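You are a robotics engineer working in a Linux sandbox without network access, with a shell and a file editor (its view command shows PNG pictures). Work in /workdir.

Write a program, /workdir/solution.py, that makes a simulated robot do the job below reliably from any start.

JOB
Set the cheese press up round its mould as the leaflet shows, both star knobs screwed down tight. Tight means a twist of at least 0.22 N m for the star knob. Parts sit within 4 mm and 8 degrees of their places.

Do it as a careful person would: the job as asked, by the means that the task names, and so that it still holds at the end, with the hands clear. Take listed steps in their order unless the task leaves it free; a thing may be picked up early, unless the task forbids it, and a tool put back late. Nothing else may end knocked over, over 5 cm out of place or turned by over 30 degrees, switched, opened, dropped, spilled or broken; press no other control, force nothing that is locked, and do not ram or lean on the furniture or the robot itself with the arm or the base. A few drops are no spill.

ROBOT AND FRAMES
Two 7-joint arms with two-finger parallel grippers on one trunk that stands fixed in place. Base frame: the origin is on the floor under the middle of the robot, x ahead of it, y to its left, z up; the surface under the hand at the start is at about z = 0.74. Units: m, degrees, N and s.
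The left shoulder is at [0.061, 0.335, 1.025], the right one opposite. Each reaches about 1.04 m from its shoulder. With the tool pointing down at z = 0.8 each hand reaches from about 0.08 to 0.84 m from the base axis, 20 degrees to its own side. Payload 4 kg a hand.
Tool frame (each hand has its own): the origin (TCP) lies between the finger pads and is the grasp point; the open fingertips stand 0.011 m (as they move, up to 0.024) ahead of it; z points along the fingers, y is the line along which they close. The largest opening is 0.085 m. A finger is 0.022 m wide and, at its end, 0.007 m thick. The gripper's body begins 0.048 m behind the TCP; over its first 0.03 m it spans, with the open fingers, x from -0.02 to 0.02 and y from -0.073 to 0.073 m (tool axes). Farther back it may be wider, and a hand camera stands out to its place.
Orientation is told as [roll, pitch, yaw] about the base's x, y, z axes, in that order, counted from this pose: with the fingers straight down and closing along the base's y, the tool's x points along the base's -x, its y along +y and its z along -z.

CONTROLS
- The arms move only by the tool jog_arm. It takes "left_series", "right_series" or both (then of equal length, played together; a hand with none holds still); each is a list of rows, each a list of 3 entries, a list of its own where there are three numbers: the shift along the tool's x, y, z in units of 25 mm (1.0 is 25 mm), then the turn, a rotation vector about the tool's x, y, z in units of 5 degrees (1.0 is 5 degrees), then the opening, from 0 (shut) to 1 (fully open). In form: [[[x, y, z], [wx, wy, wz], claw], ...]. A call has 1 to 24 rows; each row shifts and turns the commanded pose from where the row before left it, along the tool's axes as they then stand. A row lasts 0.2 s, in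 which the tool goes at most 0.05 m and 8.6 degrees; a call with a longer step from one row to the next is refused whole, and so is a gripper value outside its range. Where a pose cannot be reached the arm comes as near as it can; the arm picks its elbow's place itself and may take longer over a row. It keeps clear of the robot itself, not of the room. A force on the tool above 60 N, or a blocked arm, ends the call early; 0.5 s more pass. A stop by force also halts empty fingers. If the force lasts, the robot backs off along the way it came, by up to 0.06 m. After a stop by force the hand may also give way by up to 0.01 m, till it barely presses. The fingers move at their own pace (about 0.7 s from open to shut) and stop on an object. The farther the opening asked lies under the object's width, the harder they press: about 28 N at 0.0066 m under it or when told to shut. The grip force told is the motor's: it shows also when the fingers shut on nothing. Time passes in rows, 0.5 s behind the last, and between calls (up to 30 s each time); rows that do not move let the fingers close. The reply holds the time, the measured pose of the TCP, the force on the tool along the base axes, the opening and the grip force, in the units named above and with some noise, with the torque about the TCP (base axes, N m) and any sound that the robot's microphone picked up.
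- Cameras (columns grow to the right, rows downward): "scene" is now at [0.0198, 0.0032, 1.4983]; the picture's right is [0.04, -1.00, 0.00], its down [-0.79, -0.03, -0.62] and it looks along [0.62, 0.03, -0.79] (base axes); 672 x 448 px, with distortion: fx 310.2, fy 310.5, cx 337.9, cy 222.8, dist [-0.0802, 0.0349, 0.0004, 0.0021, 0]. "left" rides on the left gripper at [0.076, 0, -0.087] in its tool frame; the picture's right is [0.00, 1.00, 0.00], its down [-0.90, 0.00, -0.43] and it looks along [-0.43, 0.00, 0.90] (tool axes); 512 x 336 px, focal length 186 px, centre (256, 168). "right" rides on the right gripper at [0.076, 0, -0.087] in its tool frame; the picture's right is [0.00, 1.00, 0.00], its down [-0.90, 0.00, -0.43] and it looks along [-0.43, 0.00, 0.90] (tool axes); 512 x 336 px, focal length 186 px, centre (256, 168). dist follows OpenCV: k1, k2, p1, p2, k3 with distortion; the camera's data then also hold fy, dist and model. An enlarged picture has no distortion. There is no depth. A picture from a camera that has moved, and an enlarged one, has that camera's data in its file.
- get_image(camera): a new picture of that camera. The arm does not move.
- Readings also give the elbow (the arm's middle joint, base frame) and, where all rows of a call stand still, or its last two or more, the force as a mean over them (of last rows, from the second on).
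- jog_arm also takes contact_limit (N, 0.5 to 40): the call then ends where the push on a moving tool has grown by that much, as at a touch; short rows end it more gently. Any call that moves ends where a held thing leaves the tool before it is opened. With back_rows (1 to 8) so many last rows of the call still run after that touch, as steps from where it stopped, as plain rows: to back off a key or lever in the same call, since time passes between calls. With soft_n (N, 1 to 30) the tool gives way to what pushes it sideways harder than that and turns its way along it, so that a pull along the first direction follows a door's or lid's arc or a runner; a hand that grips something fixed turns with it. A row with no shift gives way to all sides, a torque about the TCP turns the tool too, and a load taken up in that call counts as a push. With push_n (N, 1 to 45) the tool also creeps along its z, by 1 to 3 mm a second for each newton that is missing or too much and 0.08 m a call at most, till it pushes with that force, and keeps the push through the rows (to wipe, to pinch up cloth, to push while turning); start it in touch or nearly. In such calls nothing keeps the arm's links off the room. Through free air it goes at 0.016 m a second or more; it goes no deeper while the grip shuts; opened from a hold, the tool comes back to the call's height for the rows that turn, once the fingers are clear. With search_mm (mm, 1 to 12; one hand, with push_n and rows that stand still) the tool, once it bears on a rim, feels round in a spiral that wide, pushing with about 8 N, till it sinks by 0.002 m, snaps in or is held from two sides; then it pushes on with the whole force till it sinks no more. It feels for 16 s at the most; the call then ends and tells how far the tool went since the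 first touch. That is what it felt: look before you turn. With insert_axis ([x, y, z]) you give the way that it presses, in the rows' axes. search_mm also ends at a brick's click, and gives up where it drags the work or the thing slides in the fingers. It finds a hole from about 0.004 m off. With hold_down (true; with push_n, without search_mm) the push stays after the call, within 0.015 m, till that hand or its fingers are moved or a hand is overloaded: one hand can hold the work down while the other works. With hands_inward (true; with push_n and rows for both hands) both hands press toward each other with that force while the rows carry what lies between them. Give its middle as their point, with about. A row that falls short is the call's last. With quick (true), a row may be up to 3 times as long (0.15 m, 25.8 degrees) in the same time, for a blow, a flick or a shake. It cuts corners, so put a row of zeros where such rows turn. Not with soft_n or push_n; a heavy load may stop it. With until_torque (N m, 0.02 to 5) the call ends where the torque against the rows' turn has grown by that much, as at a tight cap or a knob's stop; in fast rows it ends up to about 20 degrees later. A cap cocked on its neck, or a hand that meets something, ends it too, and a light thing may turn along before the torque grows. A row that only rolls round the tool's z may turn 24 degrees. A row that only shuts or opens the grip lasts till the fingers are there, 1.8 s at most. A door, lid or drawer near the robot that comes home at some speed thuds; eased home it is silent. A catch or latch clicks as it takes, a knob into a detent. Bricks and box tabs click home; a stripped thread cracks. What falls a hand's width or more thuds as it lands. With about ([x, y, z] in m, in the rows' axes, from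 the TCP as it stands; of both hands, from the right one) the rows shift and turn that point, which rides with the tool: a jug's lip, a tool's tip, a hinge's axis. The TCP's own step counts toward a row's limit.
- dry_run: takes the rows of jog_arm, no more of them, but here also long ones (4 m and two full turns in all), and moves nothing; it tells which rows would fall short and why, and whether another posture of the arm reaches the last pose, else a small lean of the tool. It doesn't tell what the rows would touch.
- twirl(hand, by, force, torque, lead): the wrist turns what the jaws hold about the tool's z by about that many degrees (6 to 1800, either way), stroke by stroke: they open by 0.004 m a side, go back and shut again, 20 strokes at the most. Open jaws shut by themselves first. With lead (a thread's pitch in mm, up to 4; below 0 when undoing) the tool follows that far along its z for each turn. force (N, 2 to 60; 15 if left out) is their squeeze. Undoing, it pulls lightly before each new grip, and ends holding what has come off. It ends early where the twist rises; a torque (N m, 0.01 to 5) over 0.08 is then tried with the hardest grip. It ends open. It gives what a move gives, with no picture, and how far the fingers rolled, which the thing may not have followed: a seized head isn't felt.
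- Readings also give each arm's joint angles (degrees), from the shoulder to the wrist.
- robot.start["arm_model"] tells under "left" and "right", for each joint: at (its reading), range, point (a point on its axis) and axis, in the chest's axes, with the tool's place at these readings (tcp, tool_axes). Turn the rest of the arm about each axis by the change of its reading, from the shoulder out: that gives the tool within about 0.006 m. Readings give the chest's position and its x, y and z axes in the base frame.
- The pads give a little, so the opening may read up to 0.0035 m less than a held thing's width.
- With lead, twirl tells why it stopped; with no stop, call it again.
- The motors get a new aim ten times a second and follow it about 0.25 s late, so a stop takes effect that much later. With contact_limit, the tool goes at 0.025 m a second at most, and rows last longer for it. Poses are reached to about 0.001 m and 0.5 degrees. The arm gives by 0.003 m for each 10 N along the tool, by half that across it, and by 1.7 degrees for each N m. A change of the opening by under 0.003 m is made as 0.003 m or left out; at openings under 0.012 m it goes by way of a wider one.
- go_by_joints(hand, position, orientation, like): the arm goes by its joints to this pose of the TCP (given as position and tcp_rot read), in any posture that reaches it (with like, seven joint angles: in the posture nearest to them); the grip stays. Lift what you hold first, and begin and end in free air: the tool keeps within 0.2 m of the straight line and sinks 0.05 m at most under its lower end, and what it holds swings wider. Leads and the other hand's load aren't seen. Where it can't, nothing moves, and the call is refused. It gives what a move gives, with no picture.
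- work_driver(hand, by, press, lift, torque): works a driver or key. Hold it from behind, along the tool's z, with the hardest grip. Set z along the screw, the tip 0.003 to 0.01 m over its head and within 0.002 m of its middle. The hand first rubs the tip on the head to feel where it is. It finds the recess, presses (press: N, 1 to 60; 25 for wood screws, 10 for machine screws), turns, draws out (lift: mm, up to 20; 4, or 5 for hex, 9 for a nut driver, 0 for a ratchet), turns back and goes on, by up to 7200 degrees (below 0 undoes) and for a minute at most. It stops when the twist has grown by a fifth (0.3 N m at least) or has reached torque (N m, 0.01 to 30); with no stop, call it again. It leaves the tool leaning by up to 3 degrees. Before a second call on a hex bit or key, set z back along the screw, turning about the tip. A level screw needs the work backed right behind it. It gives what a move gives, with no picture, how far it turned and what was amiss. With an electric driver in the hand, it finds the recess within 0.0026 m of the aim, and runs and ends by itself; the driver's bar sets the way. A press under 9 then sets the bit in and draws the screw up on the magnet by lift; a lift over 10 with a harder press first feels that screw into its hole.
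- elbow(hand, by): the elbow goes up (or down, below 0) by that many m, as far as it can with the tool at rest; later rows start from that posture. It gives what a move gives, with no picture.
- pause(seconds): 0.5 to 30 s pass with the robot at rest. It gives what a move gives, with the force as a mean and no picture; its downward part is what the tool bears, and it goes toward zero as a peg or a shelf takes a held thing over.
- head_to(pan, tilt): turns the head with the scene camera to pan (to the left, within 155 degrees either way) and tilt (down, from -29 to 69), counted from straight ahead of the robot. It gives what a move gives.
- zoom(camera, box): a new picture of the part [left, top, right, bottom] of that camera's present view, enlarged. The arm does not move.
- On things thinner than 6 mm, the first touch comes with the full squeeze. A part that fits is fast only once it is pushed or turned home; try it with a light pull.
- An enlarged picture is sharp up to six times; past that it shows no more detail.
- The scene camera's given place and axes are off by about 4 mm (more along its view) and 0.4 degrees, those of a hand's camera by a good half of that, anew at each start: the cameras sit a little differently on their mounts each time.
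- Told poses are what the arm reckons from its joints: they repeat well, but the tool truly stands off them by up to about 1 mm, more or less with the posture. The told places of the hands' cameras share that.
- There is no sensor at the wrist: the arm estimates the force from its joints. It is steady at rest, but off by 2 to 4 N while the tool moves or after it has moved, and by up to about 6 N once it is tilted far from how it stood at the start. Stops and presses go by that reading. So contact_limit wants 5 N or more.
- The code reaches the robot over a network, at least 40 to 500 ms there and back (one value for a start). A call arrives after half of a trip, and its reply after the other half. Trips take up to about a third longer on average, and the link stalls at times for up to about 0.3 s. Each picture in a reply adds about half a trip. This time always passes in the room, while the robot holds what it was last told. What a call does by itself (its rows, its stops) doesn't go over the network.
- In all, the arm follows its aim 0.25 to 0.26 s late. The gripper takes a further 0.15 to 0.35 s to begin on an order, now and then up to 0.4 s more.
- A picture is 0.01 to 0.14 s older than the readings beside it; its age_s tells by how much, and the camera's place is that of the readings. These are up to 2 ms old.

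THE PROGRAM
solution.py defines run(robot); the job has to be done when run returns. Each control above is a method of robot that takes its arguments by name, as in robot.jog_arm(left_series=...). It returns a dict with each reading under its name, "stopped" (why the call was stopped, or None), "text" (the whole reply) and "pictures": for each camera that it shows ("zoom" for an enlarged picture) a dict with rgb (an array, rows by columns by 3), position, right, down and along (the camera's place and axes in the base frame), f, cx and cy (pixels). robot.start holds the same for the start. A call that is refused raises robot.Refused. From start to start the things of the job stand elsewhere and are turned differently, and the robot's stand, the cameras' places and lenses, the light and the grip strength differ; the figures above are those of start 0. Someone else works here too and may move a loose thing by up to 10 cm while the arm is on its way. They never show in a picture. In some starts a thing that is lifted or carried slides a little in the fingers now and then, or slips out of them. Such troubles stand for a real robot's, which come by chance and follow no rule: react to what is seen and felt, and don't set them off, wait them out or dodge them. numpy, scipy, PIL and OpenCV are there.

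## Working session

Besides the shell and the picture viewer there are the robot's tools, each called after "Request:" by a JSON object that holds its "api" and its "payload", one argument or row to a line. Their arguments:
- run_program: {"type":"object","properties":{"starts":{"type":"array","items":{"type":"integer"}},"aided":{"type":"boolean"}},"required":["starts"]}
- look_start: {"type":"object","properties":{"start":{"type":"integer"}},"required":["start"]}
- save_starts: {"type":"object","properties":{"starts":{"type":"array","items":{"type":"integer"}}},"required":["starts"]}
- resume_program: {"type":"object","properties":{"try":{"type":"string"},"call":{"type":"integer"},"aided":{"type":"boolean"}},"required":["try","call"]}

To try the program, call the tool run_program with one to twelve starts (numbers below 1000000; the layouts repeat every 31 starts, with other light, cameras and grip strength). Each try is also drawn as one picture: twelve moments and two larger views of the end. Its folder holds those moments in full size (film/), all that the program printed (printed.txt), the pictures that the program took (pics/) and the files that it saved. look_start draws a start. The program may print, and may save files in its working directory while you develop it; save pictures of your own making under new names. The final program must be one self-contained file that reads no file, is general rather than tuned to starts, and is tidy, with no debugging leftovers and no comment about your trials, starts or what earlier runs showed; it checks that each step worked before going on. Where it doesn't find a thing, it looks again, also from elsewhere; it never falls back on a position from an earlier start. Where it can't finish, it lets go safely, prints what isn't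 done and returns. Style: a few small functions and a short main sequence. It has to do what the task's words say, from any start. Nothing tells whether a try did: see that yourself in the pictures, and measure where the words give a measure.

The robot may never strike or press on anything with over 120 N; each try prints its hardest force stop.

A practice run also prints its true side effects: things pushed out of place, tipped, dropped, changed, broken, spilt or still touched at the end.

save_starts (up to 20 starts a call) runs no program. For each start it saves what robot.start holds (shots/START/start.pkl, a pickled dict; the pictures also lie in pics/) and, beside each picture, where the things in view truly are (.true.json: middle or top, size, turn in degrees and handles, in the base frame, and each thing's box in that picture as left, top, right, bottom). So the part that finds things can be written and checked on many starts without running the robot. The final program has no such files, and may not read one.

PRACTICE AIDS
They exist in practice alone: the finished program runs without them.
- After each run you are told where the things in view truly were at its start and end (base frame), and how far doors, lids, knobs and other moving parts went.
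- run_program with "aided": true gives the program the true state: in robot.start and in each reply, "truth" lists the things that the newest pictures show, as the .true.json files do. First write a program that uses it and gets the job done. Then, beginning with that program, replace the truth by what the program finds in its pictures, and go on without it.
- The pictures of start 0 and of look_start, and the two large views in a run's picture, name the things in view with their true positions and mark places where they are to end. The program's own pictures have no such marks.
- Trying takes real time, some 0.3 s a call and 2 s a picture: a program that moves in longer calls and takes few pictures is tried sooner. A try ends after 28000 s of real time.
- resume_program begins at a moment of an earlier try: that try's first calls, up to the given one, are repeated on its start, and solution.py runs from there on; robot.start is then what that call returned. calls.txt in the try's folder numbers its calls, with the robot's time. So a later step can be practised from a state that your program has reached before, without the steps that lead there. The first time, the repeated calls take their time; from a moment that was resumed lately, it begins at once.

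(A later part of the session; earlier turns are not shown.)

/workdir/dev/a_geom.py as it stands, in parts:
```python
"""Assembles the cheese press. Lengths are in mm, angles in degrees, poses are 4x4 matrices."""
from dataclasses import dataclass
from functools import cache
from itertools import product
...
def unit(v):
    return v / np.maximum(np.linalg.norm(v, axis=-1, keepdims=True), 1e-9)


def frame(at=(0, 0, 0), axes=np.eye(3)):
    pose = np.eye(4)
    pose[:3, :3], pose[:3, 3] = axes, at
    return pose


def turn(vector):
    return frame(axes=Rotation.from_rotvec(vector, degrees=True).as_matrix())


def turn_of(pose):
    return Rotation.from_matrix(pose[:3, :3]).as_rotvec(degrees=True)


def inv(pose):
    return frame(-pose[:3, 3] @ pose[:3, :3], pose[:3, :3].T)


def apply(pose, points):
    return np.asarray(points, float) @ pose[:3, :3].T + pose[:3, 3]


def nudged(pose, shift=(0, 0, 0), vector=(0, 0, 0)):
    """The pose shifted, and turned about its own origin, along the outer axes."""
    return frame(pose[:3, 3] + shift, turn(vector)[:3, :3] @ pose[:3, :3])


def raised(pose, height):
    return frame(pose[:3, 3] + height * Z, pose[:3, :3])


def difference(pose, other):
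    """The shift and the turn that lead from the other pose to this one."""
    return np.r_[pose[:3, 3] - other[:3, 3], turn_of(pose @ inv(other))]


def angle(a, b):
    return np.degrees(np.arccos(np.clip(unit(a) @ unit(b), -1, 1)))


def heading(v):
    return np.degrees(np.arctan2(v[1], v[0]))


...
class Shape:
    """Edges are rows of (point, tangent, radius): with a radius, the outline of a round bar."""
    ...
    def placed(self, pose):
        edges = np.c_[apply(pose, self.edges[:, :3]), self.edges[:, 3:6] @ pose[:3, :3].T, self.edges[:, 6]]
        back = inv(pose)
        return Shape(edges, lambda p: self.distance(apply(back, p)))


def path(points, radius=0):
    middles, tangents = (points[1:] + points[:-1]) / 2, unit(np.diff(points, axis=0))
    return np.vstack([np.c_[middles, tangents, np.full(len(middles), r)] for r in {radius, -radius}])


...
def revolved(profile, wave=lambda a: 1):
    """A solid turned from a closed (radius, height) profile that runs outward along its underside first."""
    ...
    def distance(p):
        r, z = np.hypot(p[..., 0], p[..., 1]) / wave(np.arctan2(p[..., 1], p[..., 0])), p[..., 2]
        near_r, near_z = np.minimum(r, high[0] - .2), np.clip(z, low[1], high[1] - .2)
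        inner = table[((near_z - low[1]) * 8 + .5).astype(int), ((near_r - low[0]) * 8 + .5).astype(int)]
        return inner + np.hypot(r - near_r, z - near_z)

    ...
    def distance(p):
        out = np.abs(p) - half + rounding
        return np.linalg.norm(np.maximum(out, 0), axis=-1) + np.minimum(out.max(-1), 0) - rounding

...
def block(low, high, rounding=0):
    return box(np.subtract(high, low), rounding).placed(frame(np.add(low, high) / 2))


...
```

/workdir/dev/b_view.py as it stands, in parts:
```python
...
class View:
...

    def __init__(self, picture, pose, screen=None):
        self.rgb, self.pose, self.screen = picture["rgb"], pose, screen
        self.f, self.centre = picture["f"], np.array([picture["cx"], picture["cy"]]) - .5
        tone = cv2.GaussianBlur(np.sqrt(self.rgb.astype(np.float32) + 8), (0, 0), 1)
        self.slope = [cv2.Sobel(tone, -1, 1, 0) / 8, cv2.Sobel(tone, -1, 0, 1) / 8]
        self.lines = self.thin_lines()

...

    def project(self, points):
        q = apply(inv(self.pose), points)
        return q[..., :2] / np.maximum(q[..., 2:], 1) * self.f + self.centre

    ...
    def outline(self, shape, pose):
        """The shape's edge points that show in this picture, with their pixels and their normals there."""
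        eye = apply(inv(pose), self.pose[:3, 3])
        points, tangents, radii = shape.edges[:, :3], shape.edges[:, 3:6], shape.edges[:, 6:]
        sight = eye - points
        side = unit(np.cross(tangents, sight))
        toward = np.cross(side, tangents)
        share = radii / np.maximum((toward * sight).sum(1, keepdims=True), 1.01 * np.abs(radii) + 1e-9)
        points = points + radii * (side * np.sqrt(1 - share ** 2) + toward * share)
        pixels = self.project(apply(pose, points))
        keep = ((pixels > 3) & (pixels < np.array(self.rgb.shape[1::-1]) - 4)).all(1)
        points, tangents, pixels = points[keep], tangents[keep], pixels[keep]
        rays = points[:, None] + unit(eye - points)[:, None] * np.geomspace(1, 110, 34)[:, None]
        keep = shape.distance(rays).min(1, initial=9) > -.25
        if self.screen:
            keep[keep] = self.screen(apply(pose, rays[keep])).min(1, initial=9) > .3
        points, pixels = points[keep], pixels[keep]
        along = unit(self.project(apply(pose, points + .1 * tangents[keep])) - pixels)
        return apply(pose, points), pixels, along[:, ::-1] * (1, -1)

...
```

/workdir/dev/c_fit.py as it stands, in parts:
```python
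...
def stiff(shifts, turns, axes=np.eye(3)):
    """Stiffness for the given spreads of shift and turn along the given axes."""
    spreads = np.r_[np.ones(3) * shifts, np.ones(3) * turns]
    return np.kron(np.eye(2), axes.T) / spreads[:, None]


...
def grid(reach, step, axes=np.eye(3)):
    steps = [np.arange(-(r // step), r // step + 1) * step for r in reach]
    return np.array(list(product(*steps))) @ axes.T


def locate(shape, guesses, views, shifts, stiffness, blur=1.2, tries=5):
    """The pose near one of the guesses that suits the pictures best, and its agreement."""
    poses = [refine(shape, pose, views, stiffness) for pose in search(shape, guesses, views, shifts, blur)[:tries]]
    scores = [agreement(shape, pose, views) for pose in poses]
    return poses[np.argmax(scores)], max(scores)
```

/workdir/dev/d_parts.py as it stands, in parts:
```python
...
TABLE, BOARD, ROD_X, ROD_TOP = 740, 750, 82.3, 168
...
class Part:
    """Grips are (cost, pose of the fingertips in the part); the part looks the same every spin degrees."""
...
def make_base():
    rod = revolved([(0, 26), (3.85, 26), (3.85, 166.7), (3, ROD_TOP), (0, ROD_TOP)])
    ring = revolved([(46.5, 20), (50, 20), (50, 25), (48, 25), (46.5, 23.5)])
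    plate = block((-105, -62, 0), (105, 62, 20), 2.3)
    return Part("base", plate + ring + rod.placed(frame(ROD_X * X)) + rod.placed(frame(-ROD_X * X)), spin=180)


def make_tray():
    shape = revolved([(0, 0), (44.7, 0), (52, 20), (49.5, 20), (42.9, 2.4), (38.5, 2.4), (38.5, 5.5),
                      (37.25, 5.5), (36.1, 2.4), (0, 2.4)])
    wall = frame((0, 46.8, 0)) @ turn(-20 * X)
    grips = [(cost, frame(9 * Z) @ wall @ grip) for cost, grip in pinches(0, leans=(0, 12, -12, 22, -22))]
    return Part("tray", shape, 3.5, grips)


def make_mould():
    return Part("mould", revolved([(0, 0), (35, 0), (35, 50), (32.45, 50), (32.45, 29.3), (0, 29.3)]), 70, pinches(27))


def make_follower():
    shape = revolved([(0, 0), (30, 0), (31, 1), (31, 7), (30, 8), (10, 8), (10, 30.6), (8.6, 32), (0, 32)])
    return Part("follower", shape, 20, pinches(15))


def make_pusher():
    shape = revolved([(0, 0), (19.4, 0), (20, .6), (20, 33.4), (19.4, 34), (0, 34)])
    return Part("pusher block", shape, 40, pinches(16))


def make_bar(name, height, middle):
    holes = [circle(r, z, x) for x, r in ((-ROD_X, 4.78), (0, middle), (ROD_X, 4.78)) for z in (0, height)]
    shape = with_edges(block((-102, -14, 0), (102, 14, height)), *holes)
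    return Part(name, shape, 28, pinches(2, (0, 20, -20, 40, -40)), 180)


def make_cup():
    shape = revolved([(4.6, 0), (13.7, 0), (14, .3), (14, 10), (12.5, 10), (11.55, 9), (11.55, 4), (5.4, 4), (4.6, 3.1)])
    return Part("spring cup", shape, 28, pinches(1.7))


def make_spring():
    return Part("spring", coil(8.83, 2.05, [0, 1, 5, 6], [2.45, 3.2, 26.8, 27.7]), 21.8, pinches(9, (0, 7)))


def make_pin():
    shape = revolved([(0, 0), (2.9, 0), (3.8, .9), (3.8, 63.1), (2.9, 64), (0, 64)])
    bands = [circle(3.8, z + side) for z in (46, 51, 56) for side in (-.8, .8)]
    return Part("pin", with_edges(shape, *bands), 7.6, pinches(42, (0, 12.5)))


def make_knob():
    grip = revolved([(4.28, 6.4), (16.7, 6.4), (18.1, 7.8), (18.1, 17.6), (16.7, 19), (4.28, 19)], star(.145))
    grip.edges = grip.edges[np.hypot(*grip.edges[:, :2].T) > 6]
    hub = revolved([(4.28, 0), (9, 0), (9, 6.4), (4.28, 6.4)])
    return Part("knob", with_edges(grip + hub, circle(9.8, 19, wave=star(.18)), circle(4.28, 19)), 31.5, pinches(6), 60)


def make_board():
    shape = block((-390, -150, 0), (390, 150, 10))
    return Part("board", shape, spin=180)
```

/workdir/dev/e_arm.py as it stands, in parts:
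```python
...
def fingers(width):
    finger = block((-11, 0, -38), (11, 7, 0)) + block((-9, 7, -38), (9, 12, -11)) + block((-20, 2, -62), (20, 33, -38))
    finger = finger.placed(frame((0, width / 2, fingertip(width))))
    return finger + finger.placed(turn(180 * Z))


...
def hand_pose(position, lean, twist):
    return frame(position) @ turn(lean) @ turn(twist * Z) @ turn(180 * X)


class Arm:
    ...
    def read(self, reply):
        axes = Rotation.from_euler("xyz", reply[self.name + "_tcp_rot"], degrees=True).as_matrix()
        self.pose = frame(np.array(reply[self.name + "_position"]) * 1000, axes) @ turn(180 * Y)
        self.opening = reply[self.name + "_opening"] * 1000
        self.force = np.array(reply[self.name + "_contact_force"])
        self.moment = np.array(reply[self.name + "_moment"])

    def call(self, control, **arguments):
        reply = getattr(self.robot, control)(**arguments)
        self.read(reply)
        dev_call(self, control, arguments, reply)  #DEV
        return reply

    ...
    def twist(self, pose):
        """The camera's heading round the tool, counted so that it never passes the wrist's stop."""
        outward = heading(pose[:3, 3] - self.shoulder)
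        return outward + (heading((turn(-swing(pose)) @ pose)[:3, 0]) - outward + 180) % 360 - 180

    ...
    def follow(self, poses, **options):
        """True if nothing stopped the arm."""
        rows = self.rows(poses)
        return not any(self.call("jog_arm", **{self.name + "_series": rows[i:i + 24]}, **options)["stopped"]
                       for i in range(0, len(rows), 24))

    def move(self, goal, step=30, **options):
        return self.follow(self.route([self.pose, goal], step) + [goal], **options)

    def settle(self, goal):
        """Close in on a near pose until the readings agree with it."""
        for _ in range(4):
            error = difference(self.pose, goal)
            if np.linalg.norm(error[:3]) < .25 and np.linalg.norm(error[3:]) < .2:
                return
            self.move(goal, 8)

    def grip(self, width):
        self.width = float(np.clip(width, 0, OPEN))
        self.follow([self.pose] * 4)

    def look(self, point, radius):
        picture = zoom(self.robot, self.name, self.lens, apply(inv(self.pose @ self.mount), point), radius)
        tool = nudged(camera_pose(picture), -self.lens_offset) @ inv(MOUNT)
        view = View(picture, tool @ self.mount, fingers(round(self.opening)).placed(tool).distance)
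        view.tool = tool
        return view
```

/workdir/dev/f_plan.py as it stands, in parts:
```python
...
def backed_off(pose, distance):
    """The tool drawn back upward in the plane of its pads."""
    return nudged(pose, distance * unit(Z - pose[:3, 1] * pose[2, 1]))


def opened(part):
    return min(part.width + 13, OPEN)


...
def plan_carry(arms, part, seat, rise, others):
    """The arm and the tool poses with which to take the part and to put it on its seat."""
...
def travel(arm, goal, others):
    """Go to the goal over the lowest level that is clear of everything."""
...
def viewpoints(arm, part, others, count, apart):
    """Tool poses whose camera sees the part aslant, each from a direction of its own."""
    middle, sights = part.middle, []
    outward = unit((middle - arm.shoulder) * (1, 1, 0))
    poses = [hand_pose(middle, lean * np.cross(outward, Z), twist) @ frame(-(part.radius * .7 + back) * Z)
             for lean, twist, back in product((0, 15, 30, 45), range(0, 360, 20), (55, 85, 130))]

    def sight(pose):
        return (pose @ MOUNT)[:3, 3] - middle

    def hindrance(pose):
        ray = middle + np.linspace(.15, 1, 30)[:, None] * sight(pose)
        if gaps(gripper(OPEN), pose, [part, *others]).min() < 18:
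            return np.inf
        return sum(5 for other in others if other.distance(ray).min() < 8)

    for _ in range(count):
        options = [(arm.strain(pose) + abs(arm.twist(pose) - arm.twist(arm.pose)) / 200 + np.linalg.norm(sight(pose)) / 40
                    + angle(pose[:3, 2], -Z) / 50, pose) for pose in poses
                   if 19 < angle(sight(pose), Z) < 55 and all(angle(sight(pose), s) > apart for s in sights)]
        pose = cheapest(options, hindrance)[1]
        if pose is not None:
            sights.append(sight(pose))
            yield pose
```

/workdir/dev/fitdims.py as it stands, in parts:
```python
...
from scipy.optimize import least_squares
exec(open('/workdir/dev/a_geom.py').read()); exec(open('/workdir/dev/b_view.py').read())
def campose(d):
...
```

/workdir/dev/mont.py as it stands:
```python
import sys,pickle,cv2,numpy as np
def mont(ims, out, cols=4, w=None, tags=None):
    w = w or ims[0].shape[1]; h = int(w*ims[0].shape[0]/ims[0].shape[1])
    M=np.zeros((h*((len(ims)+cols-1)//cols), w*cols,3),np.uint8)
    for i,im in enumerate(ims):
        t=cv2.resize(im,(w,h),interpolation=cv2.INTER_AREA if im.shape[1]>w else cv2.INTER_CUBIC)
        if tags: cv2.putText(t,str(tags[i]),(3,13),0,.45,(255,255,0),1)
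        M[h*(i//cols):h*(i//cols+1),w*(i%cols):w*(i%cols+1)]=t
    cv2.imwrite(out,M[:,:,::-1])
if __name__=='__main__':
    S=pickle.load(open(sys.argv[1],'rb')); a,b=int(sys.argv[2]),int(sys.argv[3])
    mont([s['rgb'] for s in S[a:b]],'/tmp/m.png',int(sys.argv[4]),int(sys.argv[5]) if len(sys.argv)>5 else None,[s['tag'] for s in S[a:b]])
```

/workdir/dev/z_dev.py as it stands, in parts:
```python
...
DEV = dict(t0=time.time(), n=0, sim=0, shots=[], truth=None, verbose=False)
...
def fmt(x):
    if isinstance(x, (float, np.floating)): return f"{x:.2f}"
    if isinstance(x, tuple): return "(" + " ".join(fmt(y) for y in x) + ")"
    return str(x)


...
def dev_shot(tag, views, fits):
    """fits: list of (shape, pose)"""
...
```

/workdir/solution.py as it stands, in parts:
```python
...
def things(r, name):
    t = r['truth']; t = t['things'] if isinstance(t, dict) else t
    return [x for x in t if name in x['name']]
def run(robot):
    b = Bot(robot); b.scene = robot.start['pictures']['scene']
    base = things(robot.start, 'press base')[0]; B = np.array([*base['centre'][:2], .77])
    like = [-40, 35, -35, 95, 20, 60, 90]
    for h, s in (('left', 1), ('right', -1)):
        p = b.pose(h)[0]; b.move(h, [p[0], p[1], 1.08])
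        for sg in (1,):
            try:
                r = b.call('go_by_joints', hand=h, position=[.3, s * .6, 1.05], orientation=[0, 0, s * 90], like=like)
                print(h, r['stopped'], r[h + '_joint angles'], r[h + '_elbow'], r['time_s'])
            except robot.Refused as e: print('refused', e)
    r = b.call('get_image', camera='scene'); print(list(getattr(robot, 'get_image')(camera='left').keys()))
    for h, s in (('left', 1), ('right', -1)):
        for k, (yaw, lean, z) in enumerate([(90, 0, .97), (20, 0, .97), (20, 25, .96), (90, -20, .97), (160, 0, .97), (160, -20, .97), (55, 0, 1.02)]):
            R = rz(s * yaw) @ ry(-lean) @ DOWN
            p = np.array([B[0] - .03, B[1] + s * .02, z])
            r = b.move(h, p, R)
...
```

```bash
cd /workdir && python3 - <<'E'
s=open('dev/d_parts.py').read()
s=s[:s.index('def make_board')]+'''def make_board():
    """The parts board with its rests, pegs and pin holder, and the table under it."""
    shape = block((-390, -150, 0), (390, 150, 10))
    for x, y in product((-55, 55), (62, 112)):
        shape += block((x - 3, y - 18, 10), (x + 3, y + 18, 18))
    for x, y, radius in ((-250, 20, 4), (250, 20, 4), (-190, 5, 10)):
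        shape += revolved([(0, 10), (radius, 10), (radius, 24), (0, 24)]).placed(frame((x, y, 0)))
    return Part("board", shape + Shape(np.zeros((0, 7)), lambda p: p[..., 2]), spin=180)


def make_leaflet():
    return Part("leaflet", block((-210, -6, 0), (210, 6, 325)))
'''
open('dev/d_parts.py','w').write(s)
s=open('dev/b_view.py').read()
s=s.replace('''    def __init__(self, picture, pose, screen=None):
        self.rgb, self.pose, self.screen = picture["rgb"], pose, screen''','''    def __init__(self, picture, pose, screens=()):
        self.rgb, self.pose, self.screens = picture["rgb"], pose, screens''')
s=s.replace('''        if self.screen:
            keep[keep] = self.screen(apply(pose, rays[keep])).min(1, initial=9) > .3
''','''        for screen in self.screens:
            keep[keep] = screen.distance(apply(pose, rays[keep])).min(1, initial=9) > .3
''')
s=s.replace('''    def project(self, points):''','''    def past(self, others, part):
        """The same view, knowing that the other parts may hide this one."""
        sight = np.linspace(part.middle, self.pose[:3, 3], 30)
        view = copy(self)
        view.screens = [*self.screens, *(o for o in others if o.distance(sight).min() < part.radius)]
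        return view

    def project(self, points):''')
open('dev/b_view.py','w').write(s)
s=open('dev/a_geom.py').read()
s=s.replace("from dataclasses import dataclass\n","from copy import copy\nfrom dataclasses import dataclass\n")
open('dev/a_geom.py','w').write(s)
s=open('dev/e_arm.py').read()
s=s.replace("fingers(round(self.opening)).placed(tool).distance)","[fingers(round(self.opening)).placed(tool)])")
s=s.replace("        view.tool = tool\n","        view.tool = tool\n        view.opening = self.opening  #DEV\n")
open('dev/e_arm.py','w').write(s)
E
cat > dev/h_job.py <<'E'


# ---------------------------------------------------------------- the job

class Trouble(Exception):
    """A step did not go as meant."""


@dataclass
class Step:
    """The part goes at x along the host, z above the base's underside, through a mouth at that height."""
    part: Part
    host: Part
    x: float
    z: float
    mouth: float

    def seat(self, base):
        x, y, _ = apply(self.host.pose, self.x * X)
        return frame((x, y, base.pose[2, 3] + self.z)) @ turn(heading(base.pose[:3, 0]) * Z)


class Bench:
    def __init__(self, robot):
        self.robot = robot
        self.arms = Arm(robot, "left", 1), Arm(robot, "right", -1)
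        self.board, self.leaflet, self.base = make_board(), make_leaflet(), make_base()
        base, tray, mould, follower = self.base, make_tray(), make_mould(), make_follower()
        pale, cups = make_bar("pale bar", 14, 4.37), (make_cup(), make_cup())
        self.steps = [Step(tray, base, 0, 20, 25), Step(mould, tray, 0, 22.4, 28),
                      Step(follower, mould, 0, 51.7, 72.4), Step(make_pusher(), follower, 0, 59.7, 83.7),
                      Step(pale, base, 0, 93.7, ROD_TOP),
                      *(Step(cup, base, x, 107.7, ROD_TOP) for cup, x in zip(cups, (ROD_X, -ROD_X))),
                      *(Step(make_spring(), cup, 0, 111.7, ROD_TOP) for cup in cups),
                      Step(make_pin(), pale, 0, 93.7, 107.7),
                      Step(make_bar("dark bar", 12, 5), base, 0, 141.7, ROD_TOP),
                      *(Step(make_knob(), base, x, ROD_TOP - 1, ROD_TOP) for x in (ROD_X, -ROD_X))]
        self.things = [self.board, self.leaflet, base, *(step.part for step in self.steps)]
        self.seated, self.working = [], None

    def others(self, *skipped):
        return [thing for thing in self.things if thing.pose is not None and thing not in skipped]

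    def use(self, arm):
        """Send the arm that worked last out of the way, unless it is this one."""
        if self.working not in (arm, None):
            travel(self.working, parked(self.working), self.others())
        self.working = arm

    def shift_base(self, pose):
        for part in self.seated:
            part.pose = pose @ inv(self.base.pose) @ part.pose
        self.base.pose = pose


def parked(arm):
    return hand_pose((300, 600 * arm.side, 1050), (0, 0, 0), -60 * arm.side)


def unfold(arm):
    """Bring the arm into its working posture, out of the head's view."""
    arm.move(raised(arm.pose, max(1080 - arm.pose[2, 3], 0)))
    arm.call("go_by_joints", hand=arm.name, position=[.3, .6 * arm.side, 1.05], orientation=[0, 0, 90 * arm.side],
             like=[-40, 35, -35, 95, 20, 60, 90])


def views_of(bench, arm, part, count, apart):
    bench.use(arm)
    views = []
    for pose in viewpoints(arm, part, bench.others(part), count, apart):
        travel(arm, pose, bench.others())
        views.append(arm.look(part.middle, part.radius + 14).past(bench.others(part, bench.board), part))
    return views


def calibrate(bench, arm):
    """Find how the hand's camera sits on its mount, from views of the base from several sides."""
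    base = bench.base
    rows = [np.diag(1 / np.array([20, 20, 1, .2, .2, 5, 3, 3, 3, .3, .3, .3]))]
    sides = [np.zeros(12)]
    weights = np.diag(1 / np.array([.3, .3, .8, .2, .2, .15]))
    for view in views_of(bench, arm, base, 4, 32):
        seen, score = locate(base.shape, [base.pose], [view], grid((12, 12, 6), 1.5), stiff(10, 1), 2)
        note("calibration view", arm.name, score, difference(seen, base.pose))  #DEV
        dev_shot("cal", [view], [(base.shape, seen)])  #DEV
        if score > .3:
            effect = np.kron(np.eye(2), view.pose[:3, :3])
            effect[:3, 3:] = np.radians(np.cross(view.pose[:3, :3].T, seen[:3, 3] - view.pose[:3, 3])).T
            rows.append(weights @ np.c_[np.eye(6), -effect])
            sides.append(weights @ difference(seen, base.pose))
    if len(rows) < 4:
        raise Trouble("the base is not where it was seen")
    found = np.linalg.lstsq(np.vstack(rows), np.concatenate(sides))[0]
    note("calibration", arm.name, found, [(r @ found - s) / np.diag(weights) for r, s in zip(rows[1:], sides[1:])])  #DEV
    bench.shift_base(nudged(base.pose, found[:3], found[3:6]))
    arm.mount = arm.mount @ frame(found[6:9]) @ turn(found[9:])


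def turned_about_middle(part, vector):
    return frame(part.middle) @ turn(vector) @ frame(-part.middle) @ part.pose


def inspect(bench, arm, part):
    """Measure a loose part from close by."""
    views = views_of(bench, arm, part, 2, 30)
    spins = {"knob": range(0, 60, 12), "spring": range(0, 360, 30)}.get(part.name, [0])
    guesses = [part.pose @ turn(spin * Z) for spin in spins]
    pose, score = locate(part.shape, guesses, views, grid((8, 8, 3), 1), stiff(10, (10, 10, 5)))
    note("inspect", part.name, score, pose[:3, 3], turn_of(pose @ inv(part.pose)))  #DEV
    dev_shot("see " + part.name, views, [(part.shape, pose)])  #DEV
    part.pose = pose


def plan(bench, step, arms):
    part = step.part
    found = plan_carry(arms, part, step.seat(bench.base), step.mouth - step.z + 30, bench.others(part))
    if found is None:
        raise Trouble("no way to carry the " + part.name)
    return found


def take(bench, arm, part, tool):
    arm.width = opened(part)
    travel(arm, backed_off(tool, part.height + 15), bench.others())
    arm.move(backed_off(tool, part.height), 8)
    if not arm.move(tool, 4, contact_limit=8):
        raise Trouble("the fingers met something")
    arm.settle(tool)
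    arm.grip(part.width - 8)
    note("grip", part.name, arm.opening, arm.force)  #DEV
    arm.load, arm.hold = part, inv(tool) @ part.pose
    arm.move(raised(tool, 40), 10)


def measure_load(arm):
    """Find how the part sits between the fingers."""
    part = arm.load
    part.pose = arm.pose @ arm.hold
    view = arm.look(part.middle, part.radius + 8)
    part.pose, axes = view.tool @ arm.hold, view.tool[:3, :3]
    guesses = [turned_about_middle(part, tilt * axes[:, 1]) for tilt in (0, 5, -5)]
    part.pose, score = locate(part.shape, guesses, [view], grid((5, 0, 5), .7, axes), stiff((3, .3, 1), (.5, 3, 1), axes))
    hold = inv(view.tool) @ part.pose
    note("held", part.name, score, difference(hold, arm.hold), arm.opening)  #DEV
    dev_shot("held " + part.name, [view], [(part.shape, part.pose)])  #DEV
    arm.hold = hold


def measure_seated(bench, arm, part):
    view = arm.look(part.middle, part.radius + 8).past(bench.others(part, bench.board), part)
    pose, score = locate(part.shape, [part.pose], [view], grid((4, 4, 0), .7), stiff((5, 5, .5), (.3, .3, 3)))
    note("seen", part.name, score, difference(pose, part.pose), apply(inv(bench.base.pose), pose[:3, 3]))  #DEV
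    dev_shot("host " + part.name, [view], [(part.shape, pose)])  #DEV
    return pose


def aimed(arm, tool, seat):
    """The tool pose near this one that puts the load exactly on the seat."""
    held = tool @ arm.hold
    tool = turn(unit(np.cross(held[:3, 2], seat[:3, 2])) * angle(held[:3, 2], seat[:3, 2])) @ tool
    if arm.load.spin == 180:
        tool = turn(((heading(seat[:3, 0]) - heading((tool @ arm.hold)[:3, 0]) + 90) % 180 - 90) * Z) @ tool
    return nudged(tool, seat[:3, 3] - (tool @ arm.hold)[:3, 3])


def lower(arm, goal, mouth):
    """Lower the load through a mouth that lies so far above the goal; gives the height where it was stopped."""
    arm.move(raised(goal, mouth + 4), 12)
    arm.settle(raised(goal, mouth + 4))
    heights = [mouth + 3]
    while heights[-1] > -3:
        near = min(abs(heights[-1] - mouth), abs(heights[-1]))
        heights.append(heights[-1] - (1 if near < 6 else 3))
    f0 = arm.force  #DEV
    arm.follow([raised(goal, height) for height in heights], contact_limit=6)
    note("lowered", difference(arm.pose, goal), f0, arm.force, arm.moment)  #DEV
    return arm.pose[2, 3] - goal[2, 3]


def put(bench, arm, step, tool):
    part, mouth = step.part, step.mouth - step.z
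    hover = raised(tool, mouth + 30)
    if part.spin == 180:
        hover = nudged(hover, -40 * X)
    travel(arm, hover, bench.others(part))
    measure_load(arm)
    if step.host is bench.base:
        bench.shift_base(measure_seated(bench, arm, bench.base))
    else:
        step.host.pose = measure_seated(bench, arm, step.host)
    goal = aimed(arm, tool, step.seat(bench.base))
    arm.move(raised(goal, mouth + 25))
    left = lower(arm, goal, mouth)
    if left > 4:
        raise Trouble("the " + part.name + " does not go in")
    part.pose = arm.pose @ arm.hold
    if part.name == "knob": return  #DEV
    arm.grip(opened(part))
    arm.load = None
    bench.seated.append(part)
    arm.move(backed_off(arm.pose, 25), 6)
    arm.move(raised(arm.pose, 30), 15)
    arm.follow([arm.pose] * 2)
    part.pose = measure_seated(bench, arm, part)


def do_step(bench, step):
    arm = plan(bench, step, bench.arms)[0]
    inspect(bench, arm, step.part)
    arm, taking, putting = plan(bench, step, [arm])
    take(bench, arm, step.part, taking)
    put(bench, arm, step, putting)
E
cat > dev/y_aided.py <<'E'


NAMES = {"base": "cheese press base", "tray": "whey tray", "mould": "filled cheese mould", "follower": "blue follower disc", "pusher block": "pusher block",
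         "pale bar": "pale pressure bar", "pin": "red gauge pin", "spring cup": "spring cup", "spring": "steel spring", "dark bar": "dark top bar",
         "knob": "star knob", "board": "grey parts board", "leaflet": "cheese press leaflet"}


def truth_survey(bench, truth):
    truth = sorted(truth, key=lambda t: -t["centre"][1])
    for part in bench.things:
        t = next(t for t in truth if t["name"] == NAMES[part.name]); truth.remove(t)
        yaw = t["yaw"] + 180 if part.spin == 180 or part.name == "leaflet" else t["yaw"]
        c = np.array(t["centre"]) * 1000
        part.pose = frame((c[0], c[1], c[2] - t["size"][2] * 500)) @ turn(yaw * Z)
        if part.name == "leaflet":
            part.pose = part.pose @ frame((0, 96, 0)) @ turn(20 * X)


def state(bench):
    return dict(poses=[t.pose.tolist() for t in bench.things], seated=[bench.things.index(p) for p in bench.seated],
                arms=[dict(mount=a.mount.tolist(), width=a.width, off=a.lens_offset.tolist(), lens={k: float(a.lens[k]) for k in ("f", "cx", "cy")},
                           load=a.load and bench.things.index(a.load), hold=None if a.hold is None else a.hold.tolist()) for a in bench.arms],
                working=bench.working and bench.arms.index(bench.working), sim=DEV["sim"])
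E
cat > dev/x1.py <<'E'


def run(robot):
    bench = Bench(robot)
    for arm in bench.arms: unfold(arm)
    truth_survey(bench, robot.get_image(camera="scene")["truth"])
    for arm in bench.arms: calibrate(bench, arm)
    try:
        for i, step in enumerate(bench.steps[:12]):
            do_step(bench, step)
            open("states.txt", "a").write(repr(state(bench)) + "\n")
    except Trouble as e:
        note("TROUBLE", e); print("TROUBLE", e)
    print("real", time.time() - DEV["t0"])
E
cat > dev/build.sh <<'E'
#!/bin/bash
# usage: build.sh extra files...
cd /workdir/dev
cat a_geom.py b_view.py c_fit.py d_parts.py e_arm.py f_plan.py $(ls g_*.py 2>/dev/null) h_job.py z_dev.py "$@" > ../solution.py
E
chmod +x dev/build.sh; dev/build.sh y_aided.py x1.py
cat > /tmp/plan.py <<'E'
import pickle,json,sys,time,os
os.chdir('/tmp')
exec(open('/workdir/solution.py').read())
def note(*a): print(*[fmt(x) for x in a])
class R: pass
for s in map(int,sys.argv[1:]):
    r=R(); r.start=pickle.load(open(f'/workdir/shots/{s}/start.pkl','rb'))
    b=Bench(r); T=json.load(open(f'/workdir/shots/{s}/pics/000_scene.true.json'))['things']
    try: truth_survey(b,T)
    except StopIteration: print('missing',s); continue
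    print('START',s)
    for st in b.steps:
        t=time.time()
        try:
            plan(b,st,b.arms)
        except Trouble as e: print(e)
        st.part.pose=st.seat(b.base); print('    %.1fs'%(time.time()-t))
E
python3 /tmp/plan.py 10 5 | paste - - 
```

```text
START 10	plan tray 2.99 (left 20.00 -15.00 60.00)
    1.0s	plan mould 0.00 (right 0.00 -90.00 -45.00)
    0.2s	plan follower 0.24 (right 0.00 -26.00 -45.00)
    0.4s	plan pusher block 1.62 (left 12.00 -75.00 -90.00)
    0.8s	plan pale bar 1.52 (right 0.00 90.00 90.00)
    0.4s	plan spring cup 2.95 (right 0.00 -112.00 90.00)
    2.9s	plan spring cup 3.46 (right 12.00 15.00 -90.00)
    3.8s	plan spring 1.60 (left 0.00 -70.00 -60.00)
    4.0s	plan spring 1.17 (right 0.00 -64.00 120.00)
    3.2s	plan pin 0.00 (right 0.00 -90.00 90.00)
    0.1s	plan dark bar 0.03 (right 0.00 90.00 90.00)
    0.1s	plan knob 0.95 (left 0.00 -114.00 -90.00)
    0.2s	plan knob 0.40 (right 0.00 -74.00 90.00)
    0.1s	missing 5
```

Request:
{"api": "run_program", "payload": {
  "starts": [10],
  "aided": true
}}

```text
start 10: the program crashed; ended at 18 s after 5 calls; force stops 0; side effects: none; picture: runs/007_start10/film.png
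truly, at the start (base frame, m): cheese press base middle [0.585, -0.11, 0.834], turned -90.0 degrees; whey tray middle [0.62, 0.075, 0.76], turned -90.0 degrees; filled cheese mould middle [0.63, -0.295, 0.775], turned -90.0 degrees; blue follower disc middle [0.601, -0.399, 0.766], turned -26.0 degrees; pusher block middle [0.644, 0.269, 0.767], turned -75.0 degrees; pale pressure bar middle [0.483, -0.11, 0.765], turned -90.0 degrees; red gauge pin middle [0.54, -0.3, 0.782], turned -90.0 degrees; spring cup middle [0.541, -0.259, 0.755], turned 173.0 degrees; steel spring middle [0.489, 0.12, 0.765], turned 50.0 degrees; spring cup middle [0.407, -0.26, 0.755], turned 15.0 degrees; steel spring middle [0.64, -0.478, 0.765], turned 56.0 degrees; dark top bar middle [0.43, -0.11, 0.764], turned -90.0 degrees; star knob middle [0.423, 0.129, 0.759], turned -174.0 degrees; star knob middle [0.549, -0.48, 0.759], turned 46.0 degrees; grey parts board middle [0.545, -0.11, 0.752], turned -90.0 degrees; cheese press leaflet middle [0.823, -0.132, 0.873], turned -88.0 degrees
truly, at the end (base frame, m): cheese press base middle [0.585, -0.11, 0.834], turned -90.0 degrees; whey tray middle [0.62, 0.075, 0.76], turned -90.0 degrees; filled cheese mould middle [0.63, -0.295, 0.775], turned -90.0 degrees; blue follower disc middle [0.601, -0.399, 0.766], turned -26.0 degrees; pusher block middle [0.644, 0.269, 0.767], turned -75.0 degrees; pale pressure bar middle [0.483, -0.11, 0.765], turned -90.0 degrees; red gauge pin middle [0.54, -0.3, 0.782], turned -90.0 degrees; spring cup middle [0.541, -0.259, 0.755], turned 173.0 degrees; steel spring middle [0.489, 0.12, 0.765], turned 50.0 degrees; spring cup middle [0.407, -0.26, 0.755], turned 15.0 degrees; steel spring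 middle [0.64, -0.478, 0.765], turned 56.0 degrees; dark top bar middle [0.43, -0.11, 0.764], turned -90.0 degrees; star knob middle [0.423, 0.129, 0.759], turned -174.0 degrees; star knob middle [0.549, -0.48, 0.759], turned 46.0 degrees
Traceback (most recent call last):
  File "solution.py", line 953, in run
    truth_survey(bench, robot.get_image(camera="scene")["truth"])
    ~~~~~~~~~~~~^^^^^^^^^^^^^^^^^^^^^^^^^^^^^^^^^^^^^^^^^^^^^^^^^
  File "solution.py", line 935, in truth_survey
    t = next(t for t in truth if t["name"] == NAMES[part.name]); truth.remove(t)
StopIteration
```

```bash
cd /workdir && ls runs/007_start10 runs/007_start10/pics; cat runs/007_start10/calls.txt | cut -c1-200; python3 - <<'E'
import pickle
S=pickle.load(open('runs/006_start10/shots.pkl','rb'))
for s in S[:3]: print([t['name'] for t in s['truth']])
E
```

```text
runs/007_start10:
calls.txt
film
film.png
pics
printed.txt
solution.py

runs/007_start10/pics:
000_left.json
000_left.png
000_right.json
000_right.png
000_scene.json
000_scene.png
007_scene.json
007_scene.png
1 0.9 s jog_arm
2 6.6 s go_by_joints
3 7.6 s jog_arm
4 17.5 s go_by_joints
5 17.8 s get_image
['cheese press base', 'whey tray', 'filled cheese mould', 'blue follower disc', 'pusher block', 'pale pressure bar', 'red gauge pin', 'spring cup', 'steel spring', 'spring cup', 'steel spring', 'dark top bar', 'star knob', 'star knob', 'grey parts board', 'cheese press leaflet']
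['cheese press base', 'whey tray', 'filled cheese mould', 'blue follower disc', 'pusher block', 'pale pressure bar', 'red gauge pin', 'spring cup', 'steel spring', 'spring cup', 'steel spring', 'dark top bar', 'star knob', 'star knob', 'grey parts board', 'cheese press leaflet']
['cheese press base', 'whey tray', 'filled cheese mould', 'blue follower disc', 'pusher block', 'pale pressure bar', 'red gauge pin', 'spring cup', 'steel spring', 'spring cup', 'steel spring', 'dark top bar', 'star knob', 'star knob', 'grey parts board', 'cheese press leaflet']
```

View /workdir/runs/007_start10/pics/007_scene.png

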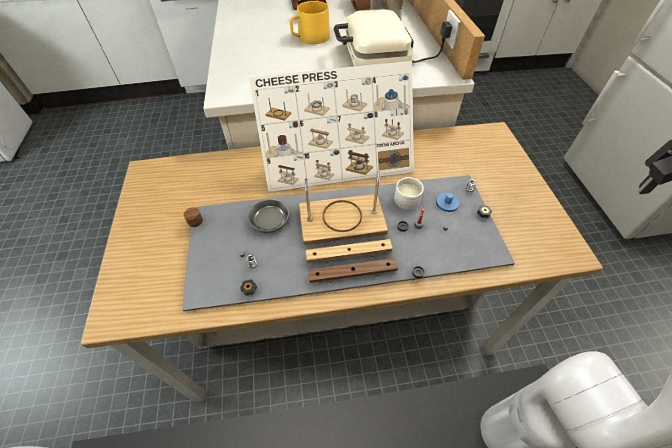

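```bash
cd /workdir && cat runs/007_start10/printed.txt | head; sed -n 925,940p solution.py; python3 - <<'E'
import pickle
S=pickle.load(open('runs/006_start10/shots.pkl','rb'))
print(type(S[0]['truth']), S[0]['truth'][-2:])
for s in S: print(s['tag'],len(s['truth']),end='; ')
E
```

```text
Traceback (most recent call last):
  File "solution.py", line 953, in run
    truth_survey(bench, robot.get_image(camera="scene")["truth"])
    ~~~~~~~~~~~~^^^^^^^^^^^^^^^^^^^^^^^^^^^^^^^^^^^^^^^^^^^^^^^^^
  File "solution.py", line 935, in truth_survey
    t = next(t for t in truth if t["name"] == NAMES[part.name]); truth.remove(t)


NAMES = {"base": "cheese press base", "tray": "whey tray", "mould": "filled cheese mould", "follower": "blue follower disc", "pusher block": "pusher block",
         "pale bar": "pale pressure bar", "pin": "red gauge pin", "spring cup": "spring cup", "spring": "steel spring", "dark bar": "dark top bar",
         "knob": "star knob", "board": "grey parts board", "leaflet": "cheese press leaflet"}


def truth_survey(bench, truth):
    truth = sorted(truth, key=lambda t: -t["centre"][1])
    for part in bench.things:
        t = next(t for t in truth if t["name"] == NAMES[part.name]); truth.remove(t)
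        yaw = t["yaw"] + 180 if part.spin == 180 or part.name == "leaflet" else t["yaw"]
        c = np.array(t["centre"]) * 1000
        part.pose = frame((c[0], c[1], c[2] - t["size"][2] * 500)) @ turn(yaw * Z)
        if part.name == "leaflet":
            part.pose = part.pose @ frame((0, 96, 0)) @ turn(20 * X)
<class 'list'> [{'name': 'grey parts board', 'centre': [0.545, -0.11, 0.752], 'size': [0.78, 0.3, 0.024], 'yaw': -90.0, 'tilt': 0, 'foot_top_z': [0.74, 0.764]}, {'name': 'cheese press leaflet', 'centre': [0.823, -0.132, 0.873], 'size': [0.42, 0.193, 0.265], 'yaw': -88.0, 'tilt': 0, 'foot_top_z': [0.74, 1.005]}]
left0 16; left0ring 16; left1 16; left2 16; left3 16; left3ring 16; left4 16; left5 16; left6 16; leftfinger-1 14; leftfinger1 14; leftshut 14; right0 16; right0ring 16; right1 16; right2 16; right3 16; right3ring 16; right4 16; right5 16; right6 16; rightfinger-1 16; rightfinger1 16; rightshut 16; 
```

```bash
cd /workdir && python3 - <<'E'
s=open('dev/x1.py').read()
s=s.replace('''    truth_survey(bench, robot.get_image(camera="scene")["truth"])
''','''    T = robot.get_image(camera="scene")["truth"]; print([t["name"] for t in T])
    T = list(T) + [t for t in robot.start["truth"] if not any(u["name"] == t["name"] and np.allclose(u["centre"], t["centre"], atol=.005) for u in T)]
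    truth_survey(bench, T)
''')
open('dev/x1.py','w').write(s)
E
dev/build.sh y_aided.py x1.py
```

```text
(no output)
```

Request:
{"api": "run_program", "payload": {
  "starts": [10],
  "aided": true
}}

```text
start 10: the program crashed; ended at 34 s after 10 calls; force stops 0; side effects: none; picture: runs/008_start10/film.png
truly, at the start (base frame, m): cheese press base middle [0.585, -0.11, 0.834], turned -90.0 degrees; whey tray middle [0.62, 0.075, 0.76], turned -90.0 degrees; filled cheese mould middle [0.63, -0.295, 0.775], turned -90.0 degrees; blue follower disc middle [0.601, -0.399, 0.766], turned -26.0 degrees; pusher block middle [0.644, 0.269, 0.767], turned -75.0 degrees; pale pressure bar middle [0.483, -0.11, 0.765], turned -90.0 degrees; red gauge pin middle [0.54, -0.3, 0.782], turned -90.0 degrees; spring cup middle [0.541, -0.259, 0.755], turned 173.0 degrees; steel spring middle [0.489, 0.12, 0.765], turned 50.0 degrees; spring cup middle [0.407, -0.26, 0.755], turned 15.0 degrees; steel spring middle [0.64, -0.478, 0.765], turned 56.0 degrees; dark top bar middle [0.43, -0.11, 0.764], turned -90.0 degrees; star knob middle [0.423, 0.129, 0.759], turned -174.0 degrees; star knob middle [0.549, -0.48, 0.759], turned 46.0 degrees; grey parts board middle [0.545, -0.11, 0.752], turned -90.0 degrees; cheese press leaflet middle [0.823, -0.132, 0.873], turned -88.0 degrees
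truly, at the end (base frame, m): cheese press base middle [0.585, -0.11, 0.834], turned -90.0 degrees; whey tray middle [0.62, 0.075, 0.76], turned -90.0 degrees; filled cheese mould middle [0.63, -0.295, 0.775], turned -90.0 degrees; blue follower disc middle [0.601, -0.399, 0.766], turned -26.0 degrees; pusher block middle [0.644, 0.269, 0.767], turned -75.0 degrees; pale pressure bar middle [0.483, -0.11, 0.765], turned -90.0 degrees; red gauge pin middle [0.54, -0.3, 0.782], turned -90.0 degrees; spring cup middle [0.541, -0.259, 0.755], turned 173.0 degrees; steel spring middle [0.489, 0.12, 0.765], turned 50.0 degrees; spring cup middle [0.407, -0.26, 0.755], turned 15.0 degrees; steel spring middle [0.64, -0.478, 0.765], turned 56.0 degrees; dark top bar middle [0.43, -0.11, 0.764], turned -90.0 degrees; star knob middle [0.423, 0.129, 0.759], turned -174.0 degrees; star knob middle [0.549, -0.48, 0.759], turned 46.0 degrees; grey parts board middle [0.545, -0.11, 0.752], turned -90.0 degrees; cheese press leaflet middle [0.823, -0.132, 0.873], turned -88.0 degrees
['cheese press base', 'whey tray', 'filled cheese mould', 'blue follower disc', 'pusher block', 'pale pressure bar', 'red gauge pin', 'spring cup', 'steel spring', 'spring cup', 'steel spring', 'dark top bar', 'star knob', 'star knob']
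Traceback (most recent call last):
  File "solution.py", line 956, in run
    for arm in bench.arms: calibrate(bench, arm)
                           ~~~~~~~~~^^^^^^^^^^^^
  File "solution.py", line 768, in calibrate
    raise Trouble("the base is not where it was seen")
<run_path>.Trouble: the base is not where it was seen
```

```bash
cd /workdir && ls runs/008_start10; cat runs/008_start10/log.txt runs/008_start10/calls.txt; cat > dev/vm.py <<'E'
"""vm.py run first last cols width : montage of the run's overlay pictures"""
import sys,glob,cv2,os
sys.path.insert(0,'/workdir/dev')
from mont import mont
run=sorted(glob.glob('/workdir/runs/'+sys.argv[1]+'*'))[0]
F=sorted(glob.glob(run+'/v*.jpg'))
sel=[]
for a in sys.argv[2].split(','):
    if a[0].isdigit():
        lo,_,hi=a.partition('-'); sel+=[f for f in F if int(lo)<=int(os.path.basename(f)[1:4])<=int(hi or lo)]
    else: sel+=[f for f in F if a in os.path.basename(f)]
mont([cv2.imread(f)[:,:,::-1] for f in sel],'/tmp/m.png',int(sys.argv[3]) if len(sys.argv)>3 else 3,int(sys.argv[4]) if len(sys.argv)>4 else 512,[os.path.basename(f)[:-4] for f in sel])
E
python3 dev/vm.py 008 1-9 2 700
```

```text
calls.txt
film
film.png
log.txt
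pics
printed.txt
solution.py
v001_cal.jpg
v002_cal.jpg
views.pkl
[33] calibration view left 0.56 [-0.23 -3.65  1.39  0.03  0.14 -0.01]
[33] calibration view left 0.52 [-0.73  2.63 -2.88 -0.17 -0.45  0.2 ]
1 0.9 s jog_arm
2 6.6 s go_by_joints
3 7.6 s jog_arm
4 17.5 s go_by_joints
5 17.8 s get_image
6 24.0 s jog_arm
7 26.6 s jog_arm
8 27.1 s zoom
9 33.1 s jog_arm
10 33.5 s zoom
```

View /tmp/m.png

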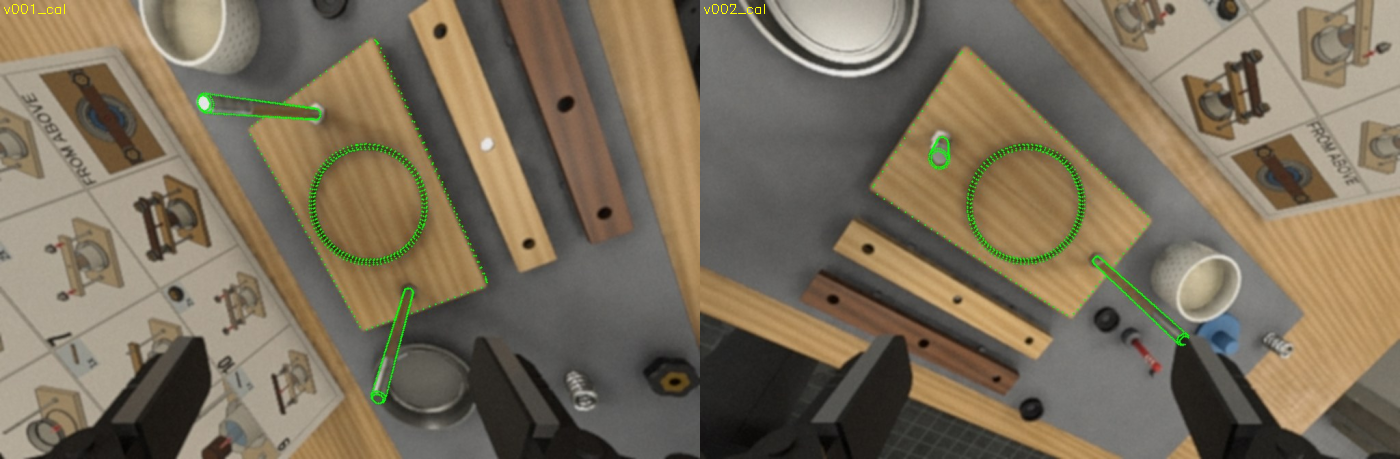

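```bash
cd /workdir && python3 - <<'E'
s=open('dev/f_plan.py').read()
s=s.replace('''    """Tool poses whose camera sees the part aslant, each from a direction of its own."""
    middle, sights = part.middle, []''','''    """Tool poses whose camera sees the part aslant, twisted so far apart from each other."""
    middle, twists = part.middle, []''')
s=s.replace('''all(angle(sight(pose), s) > apart for s in sights)]''','''all(abs(arm.twist(pose) - twist) > apart for twist in twists)]''')
s=s.replace("            sights.append(sight(pose))","            twists.append(arm.twist(pose))")
open('dev/f_plan.py','w').write(s)
s=open('dev/h_job.py').read()
s=s.replace("views_of(bench, arm, base, 4, 32)","views_of(bench, arm, base, 4, 55)").replace("views_of(bench, arm, part, 2, 30)","views_of(bench, arm, part, 2, 75)")
s=s.replace("arm.look(part.middle, part.radius + 14)","arm.look(part.middle, part.radius * .8 + 18)")
open('dev/h_job.py','w').write(s)
E
dev/build.sh y_aided.py x1.py
```

```text
(no output)
```

Request:
{"api": "run_program", "payload": {
  "starts": [10],
  "aided": true
}}

```text
start 10: the program ran to its end; ended at 205 s after 82 calls; force stops 0; side effects: press mould is still touched; picture: runs/009_start10/film.png
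truly, at the start (base frame, m): cheese press base middle [0.585, -0.11, 0.834], turned -90.0 degrees; whey tray middle [0.62, 0.075, 0.76], turned -90.0 degrees; filled cheese mould middle [0.63, -0.295, 0.775], turned -90.0 degrees; blue follower disc middle [0.601, -0.399, 0.766], turned -26.0 degrees; pusher block middle [0.644, 0.269, 0.767], turned -75.0 degrees; pale pressure bar middle [0.483, -0.11, 0.765], turned -90.0 degrees; red gauge pin middle [0.54, -0.3, 0.782], turned -90.0 degrees; spring cup middle [0.541, -0.259, 0.755], turned 173.0 degrees; steel spring middle [0.489, 0.12, 0.765], turned 50.0 degrees; spring cup middle [0.407, -0.26, 0.755], turned 15.0 degrees; steel spring middle [0.64, -0.478, 0.765], turned 56.0 degrees; dark top bar middle [0.43, -0.11, 0.764], turned -90.0 degrees; star knob middle [0.423, 0.129, 0.759], turned -174.0 degrees; star knob middle [0.549, -0.48, 0.759], turned 46.0 degrees; grey parts board middle [0.545, -0.11, 0.752], turned -90.0 degrees; cheese press leaflet middle [0.823, -0.132, 0.873], turned -88.0 degrees
truly, at the end (base frame, m): cheese press base middle [0.585, -0.11, 0.834], turned -90.0 degrees; whey tray middle [0.581, -0.107, 0.784], turned -42.0 degrees; filled cheese mould middle [0.581, -0.108, 0.804], turned -41.0 degrees; blue follower disc middle [0.601, -0.399, 0.766], turned -26.0 degrees; pusher block middle [0.644, 0.269, 0.767], turned -75.0 degrees; pale pressure bar middle [0.483, -0.11, 0.765], turned -90.0 degrees; red gauge pin middle [0.54, -0.3, 0.782], turned -90.0 degrees; spring cup middle [0.541, -0.259, 0.755], turned 173.0 degrees; steel spring middle [0.489, 0.12, 0.765], turned 50.0 degrees; spring cup middle [0.407, -0.26, 0.755], turned 15.0 degrees; steel spring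 middle [0.64, -0.478, 0.765], turned 56.0 degrees; dark top bar middle [0.43, -0.11, 0.764], turned -90.0 degrees; star knob middle [0.423, 0.129, 0.759], turned -174.0 degrees; star knob middle [0.549, -0.48, 0.759], turned 46.0 degrees; grey parts board middle [0.545, -0.11, 0.752], turned -90.0 degrees; cheese press leaflet middle [0.823, -0.132, 0.873], turned -88.0 degrees
['cheese press base', 'whey tray', 'filled cheese mould', 'blue follower disc', 'pusher block', 'pale pressure bar', 'red gauge pin', 'spring cup', 'steel spring', 'spring cup', 'steel spring', 'dark top bar', 'star knob', 'star knob']
TROUBLE the mould does not go in
real 316.36946654319763
```

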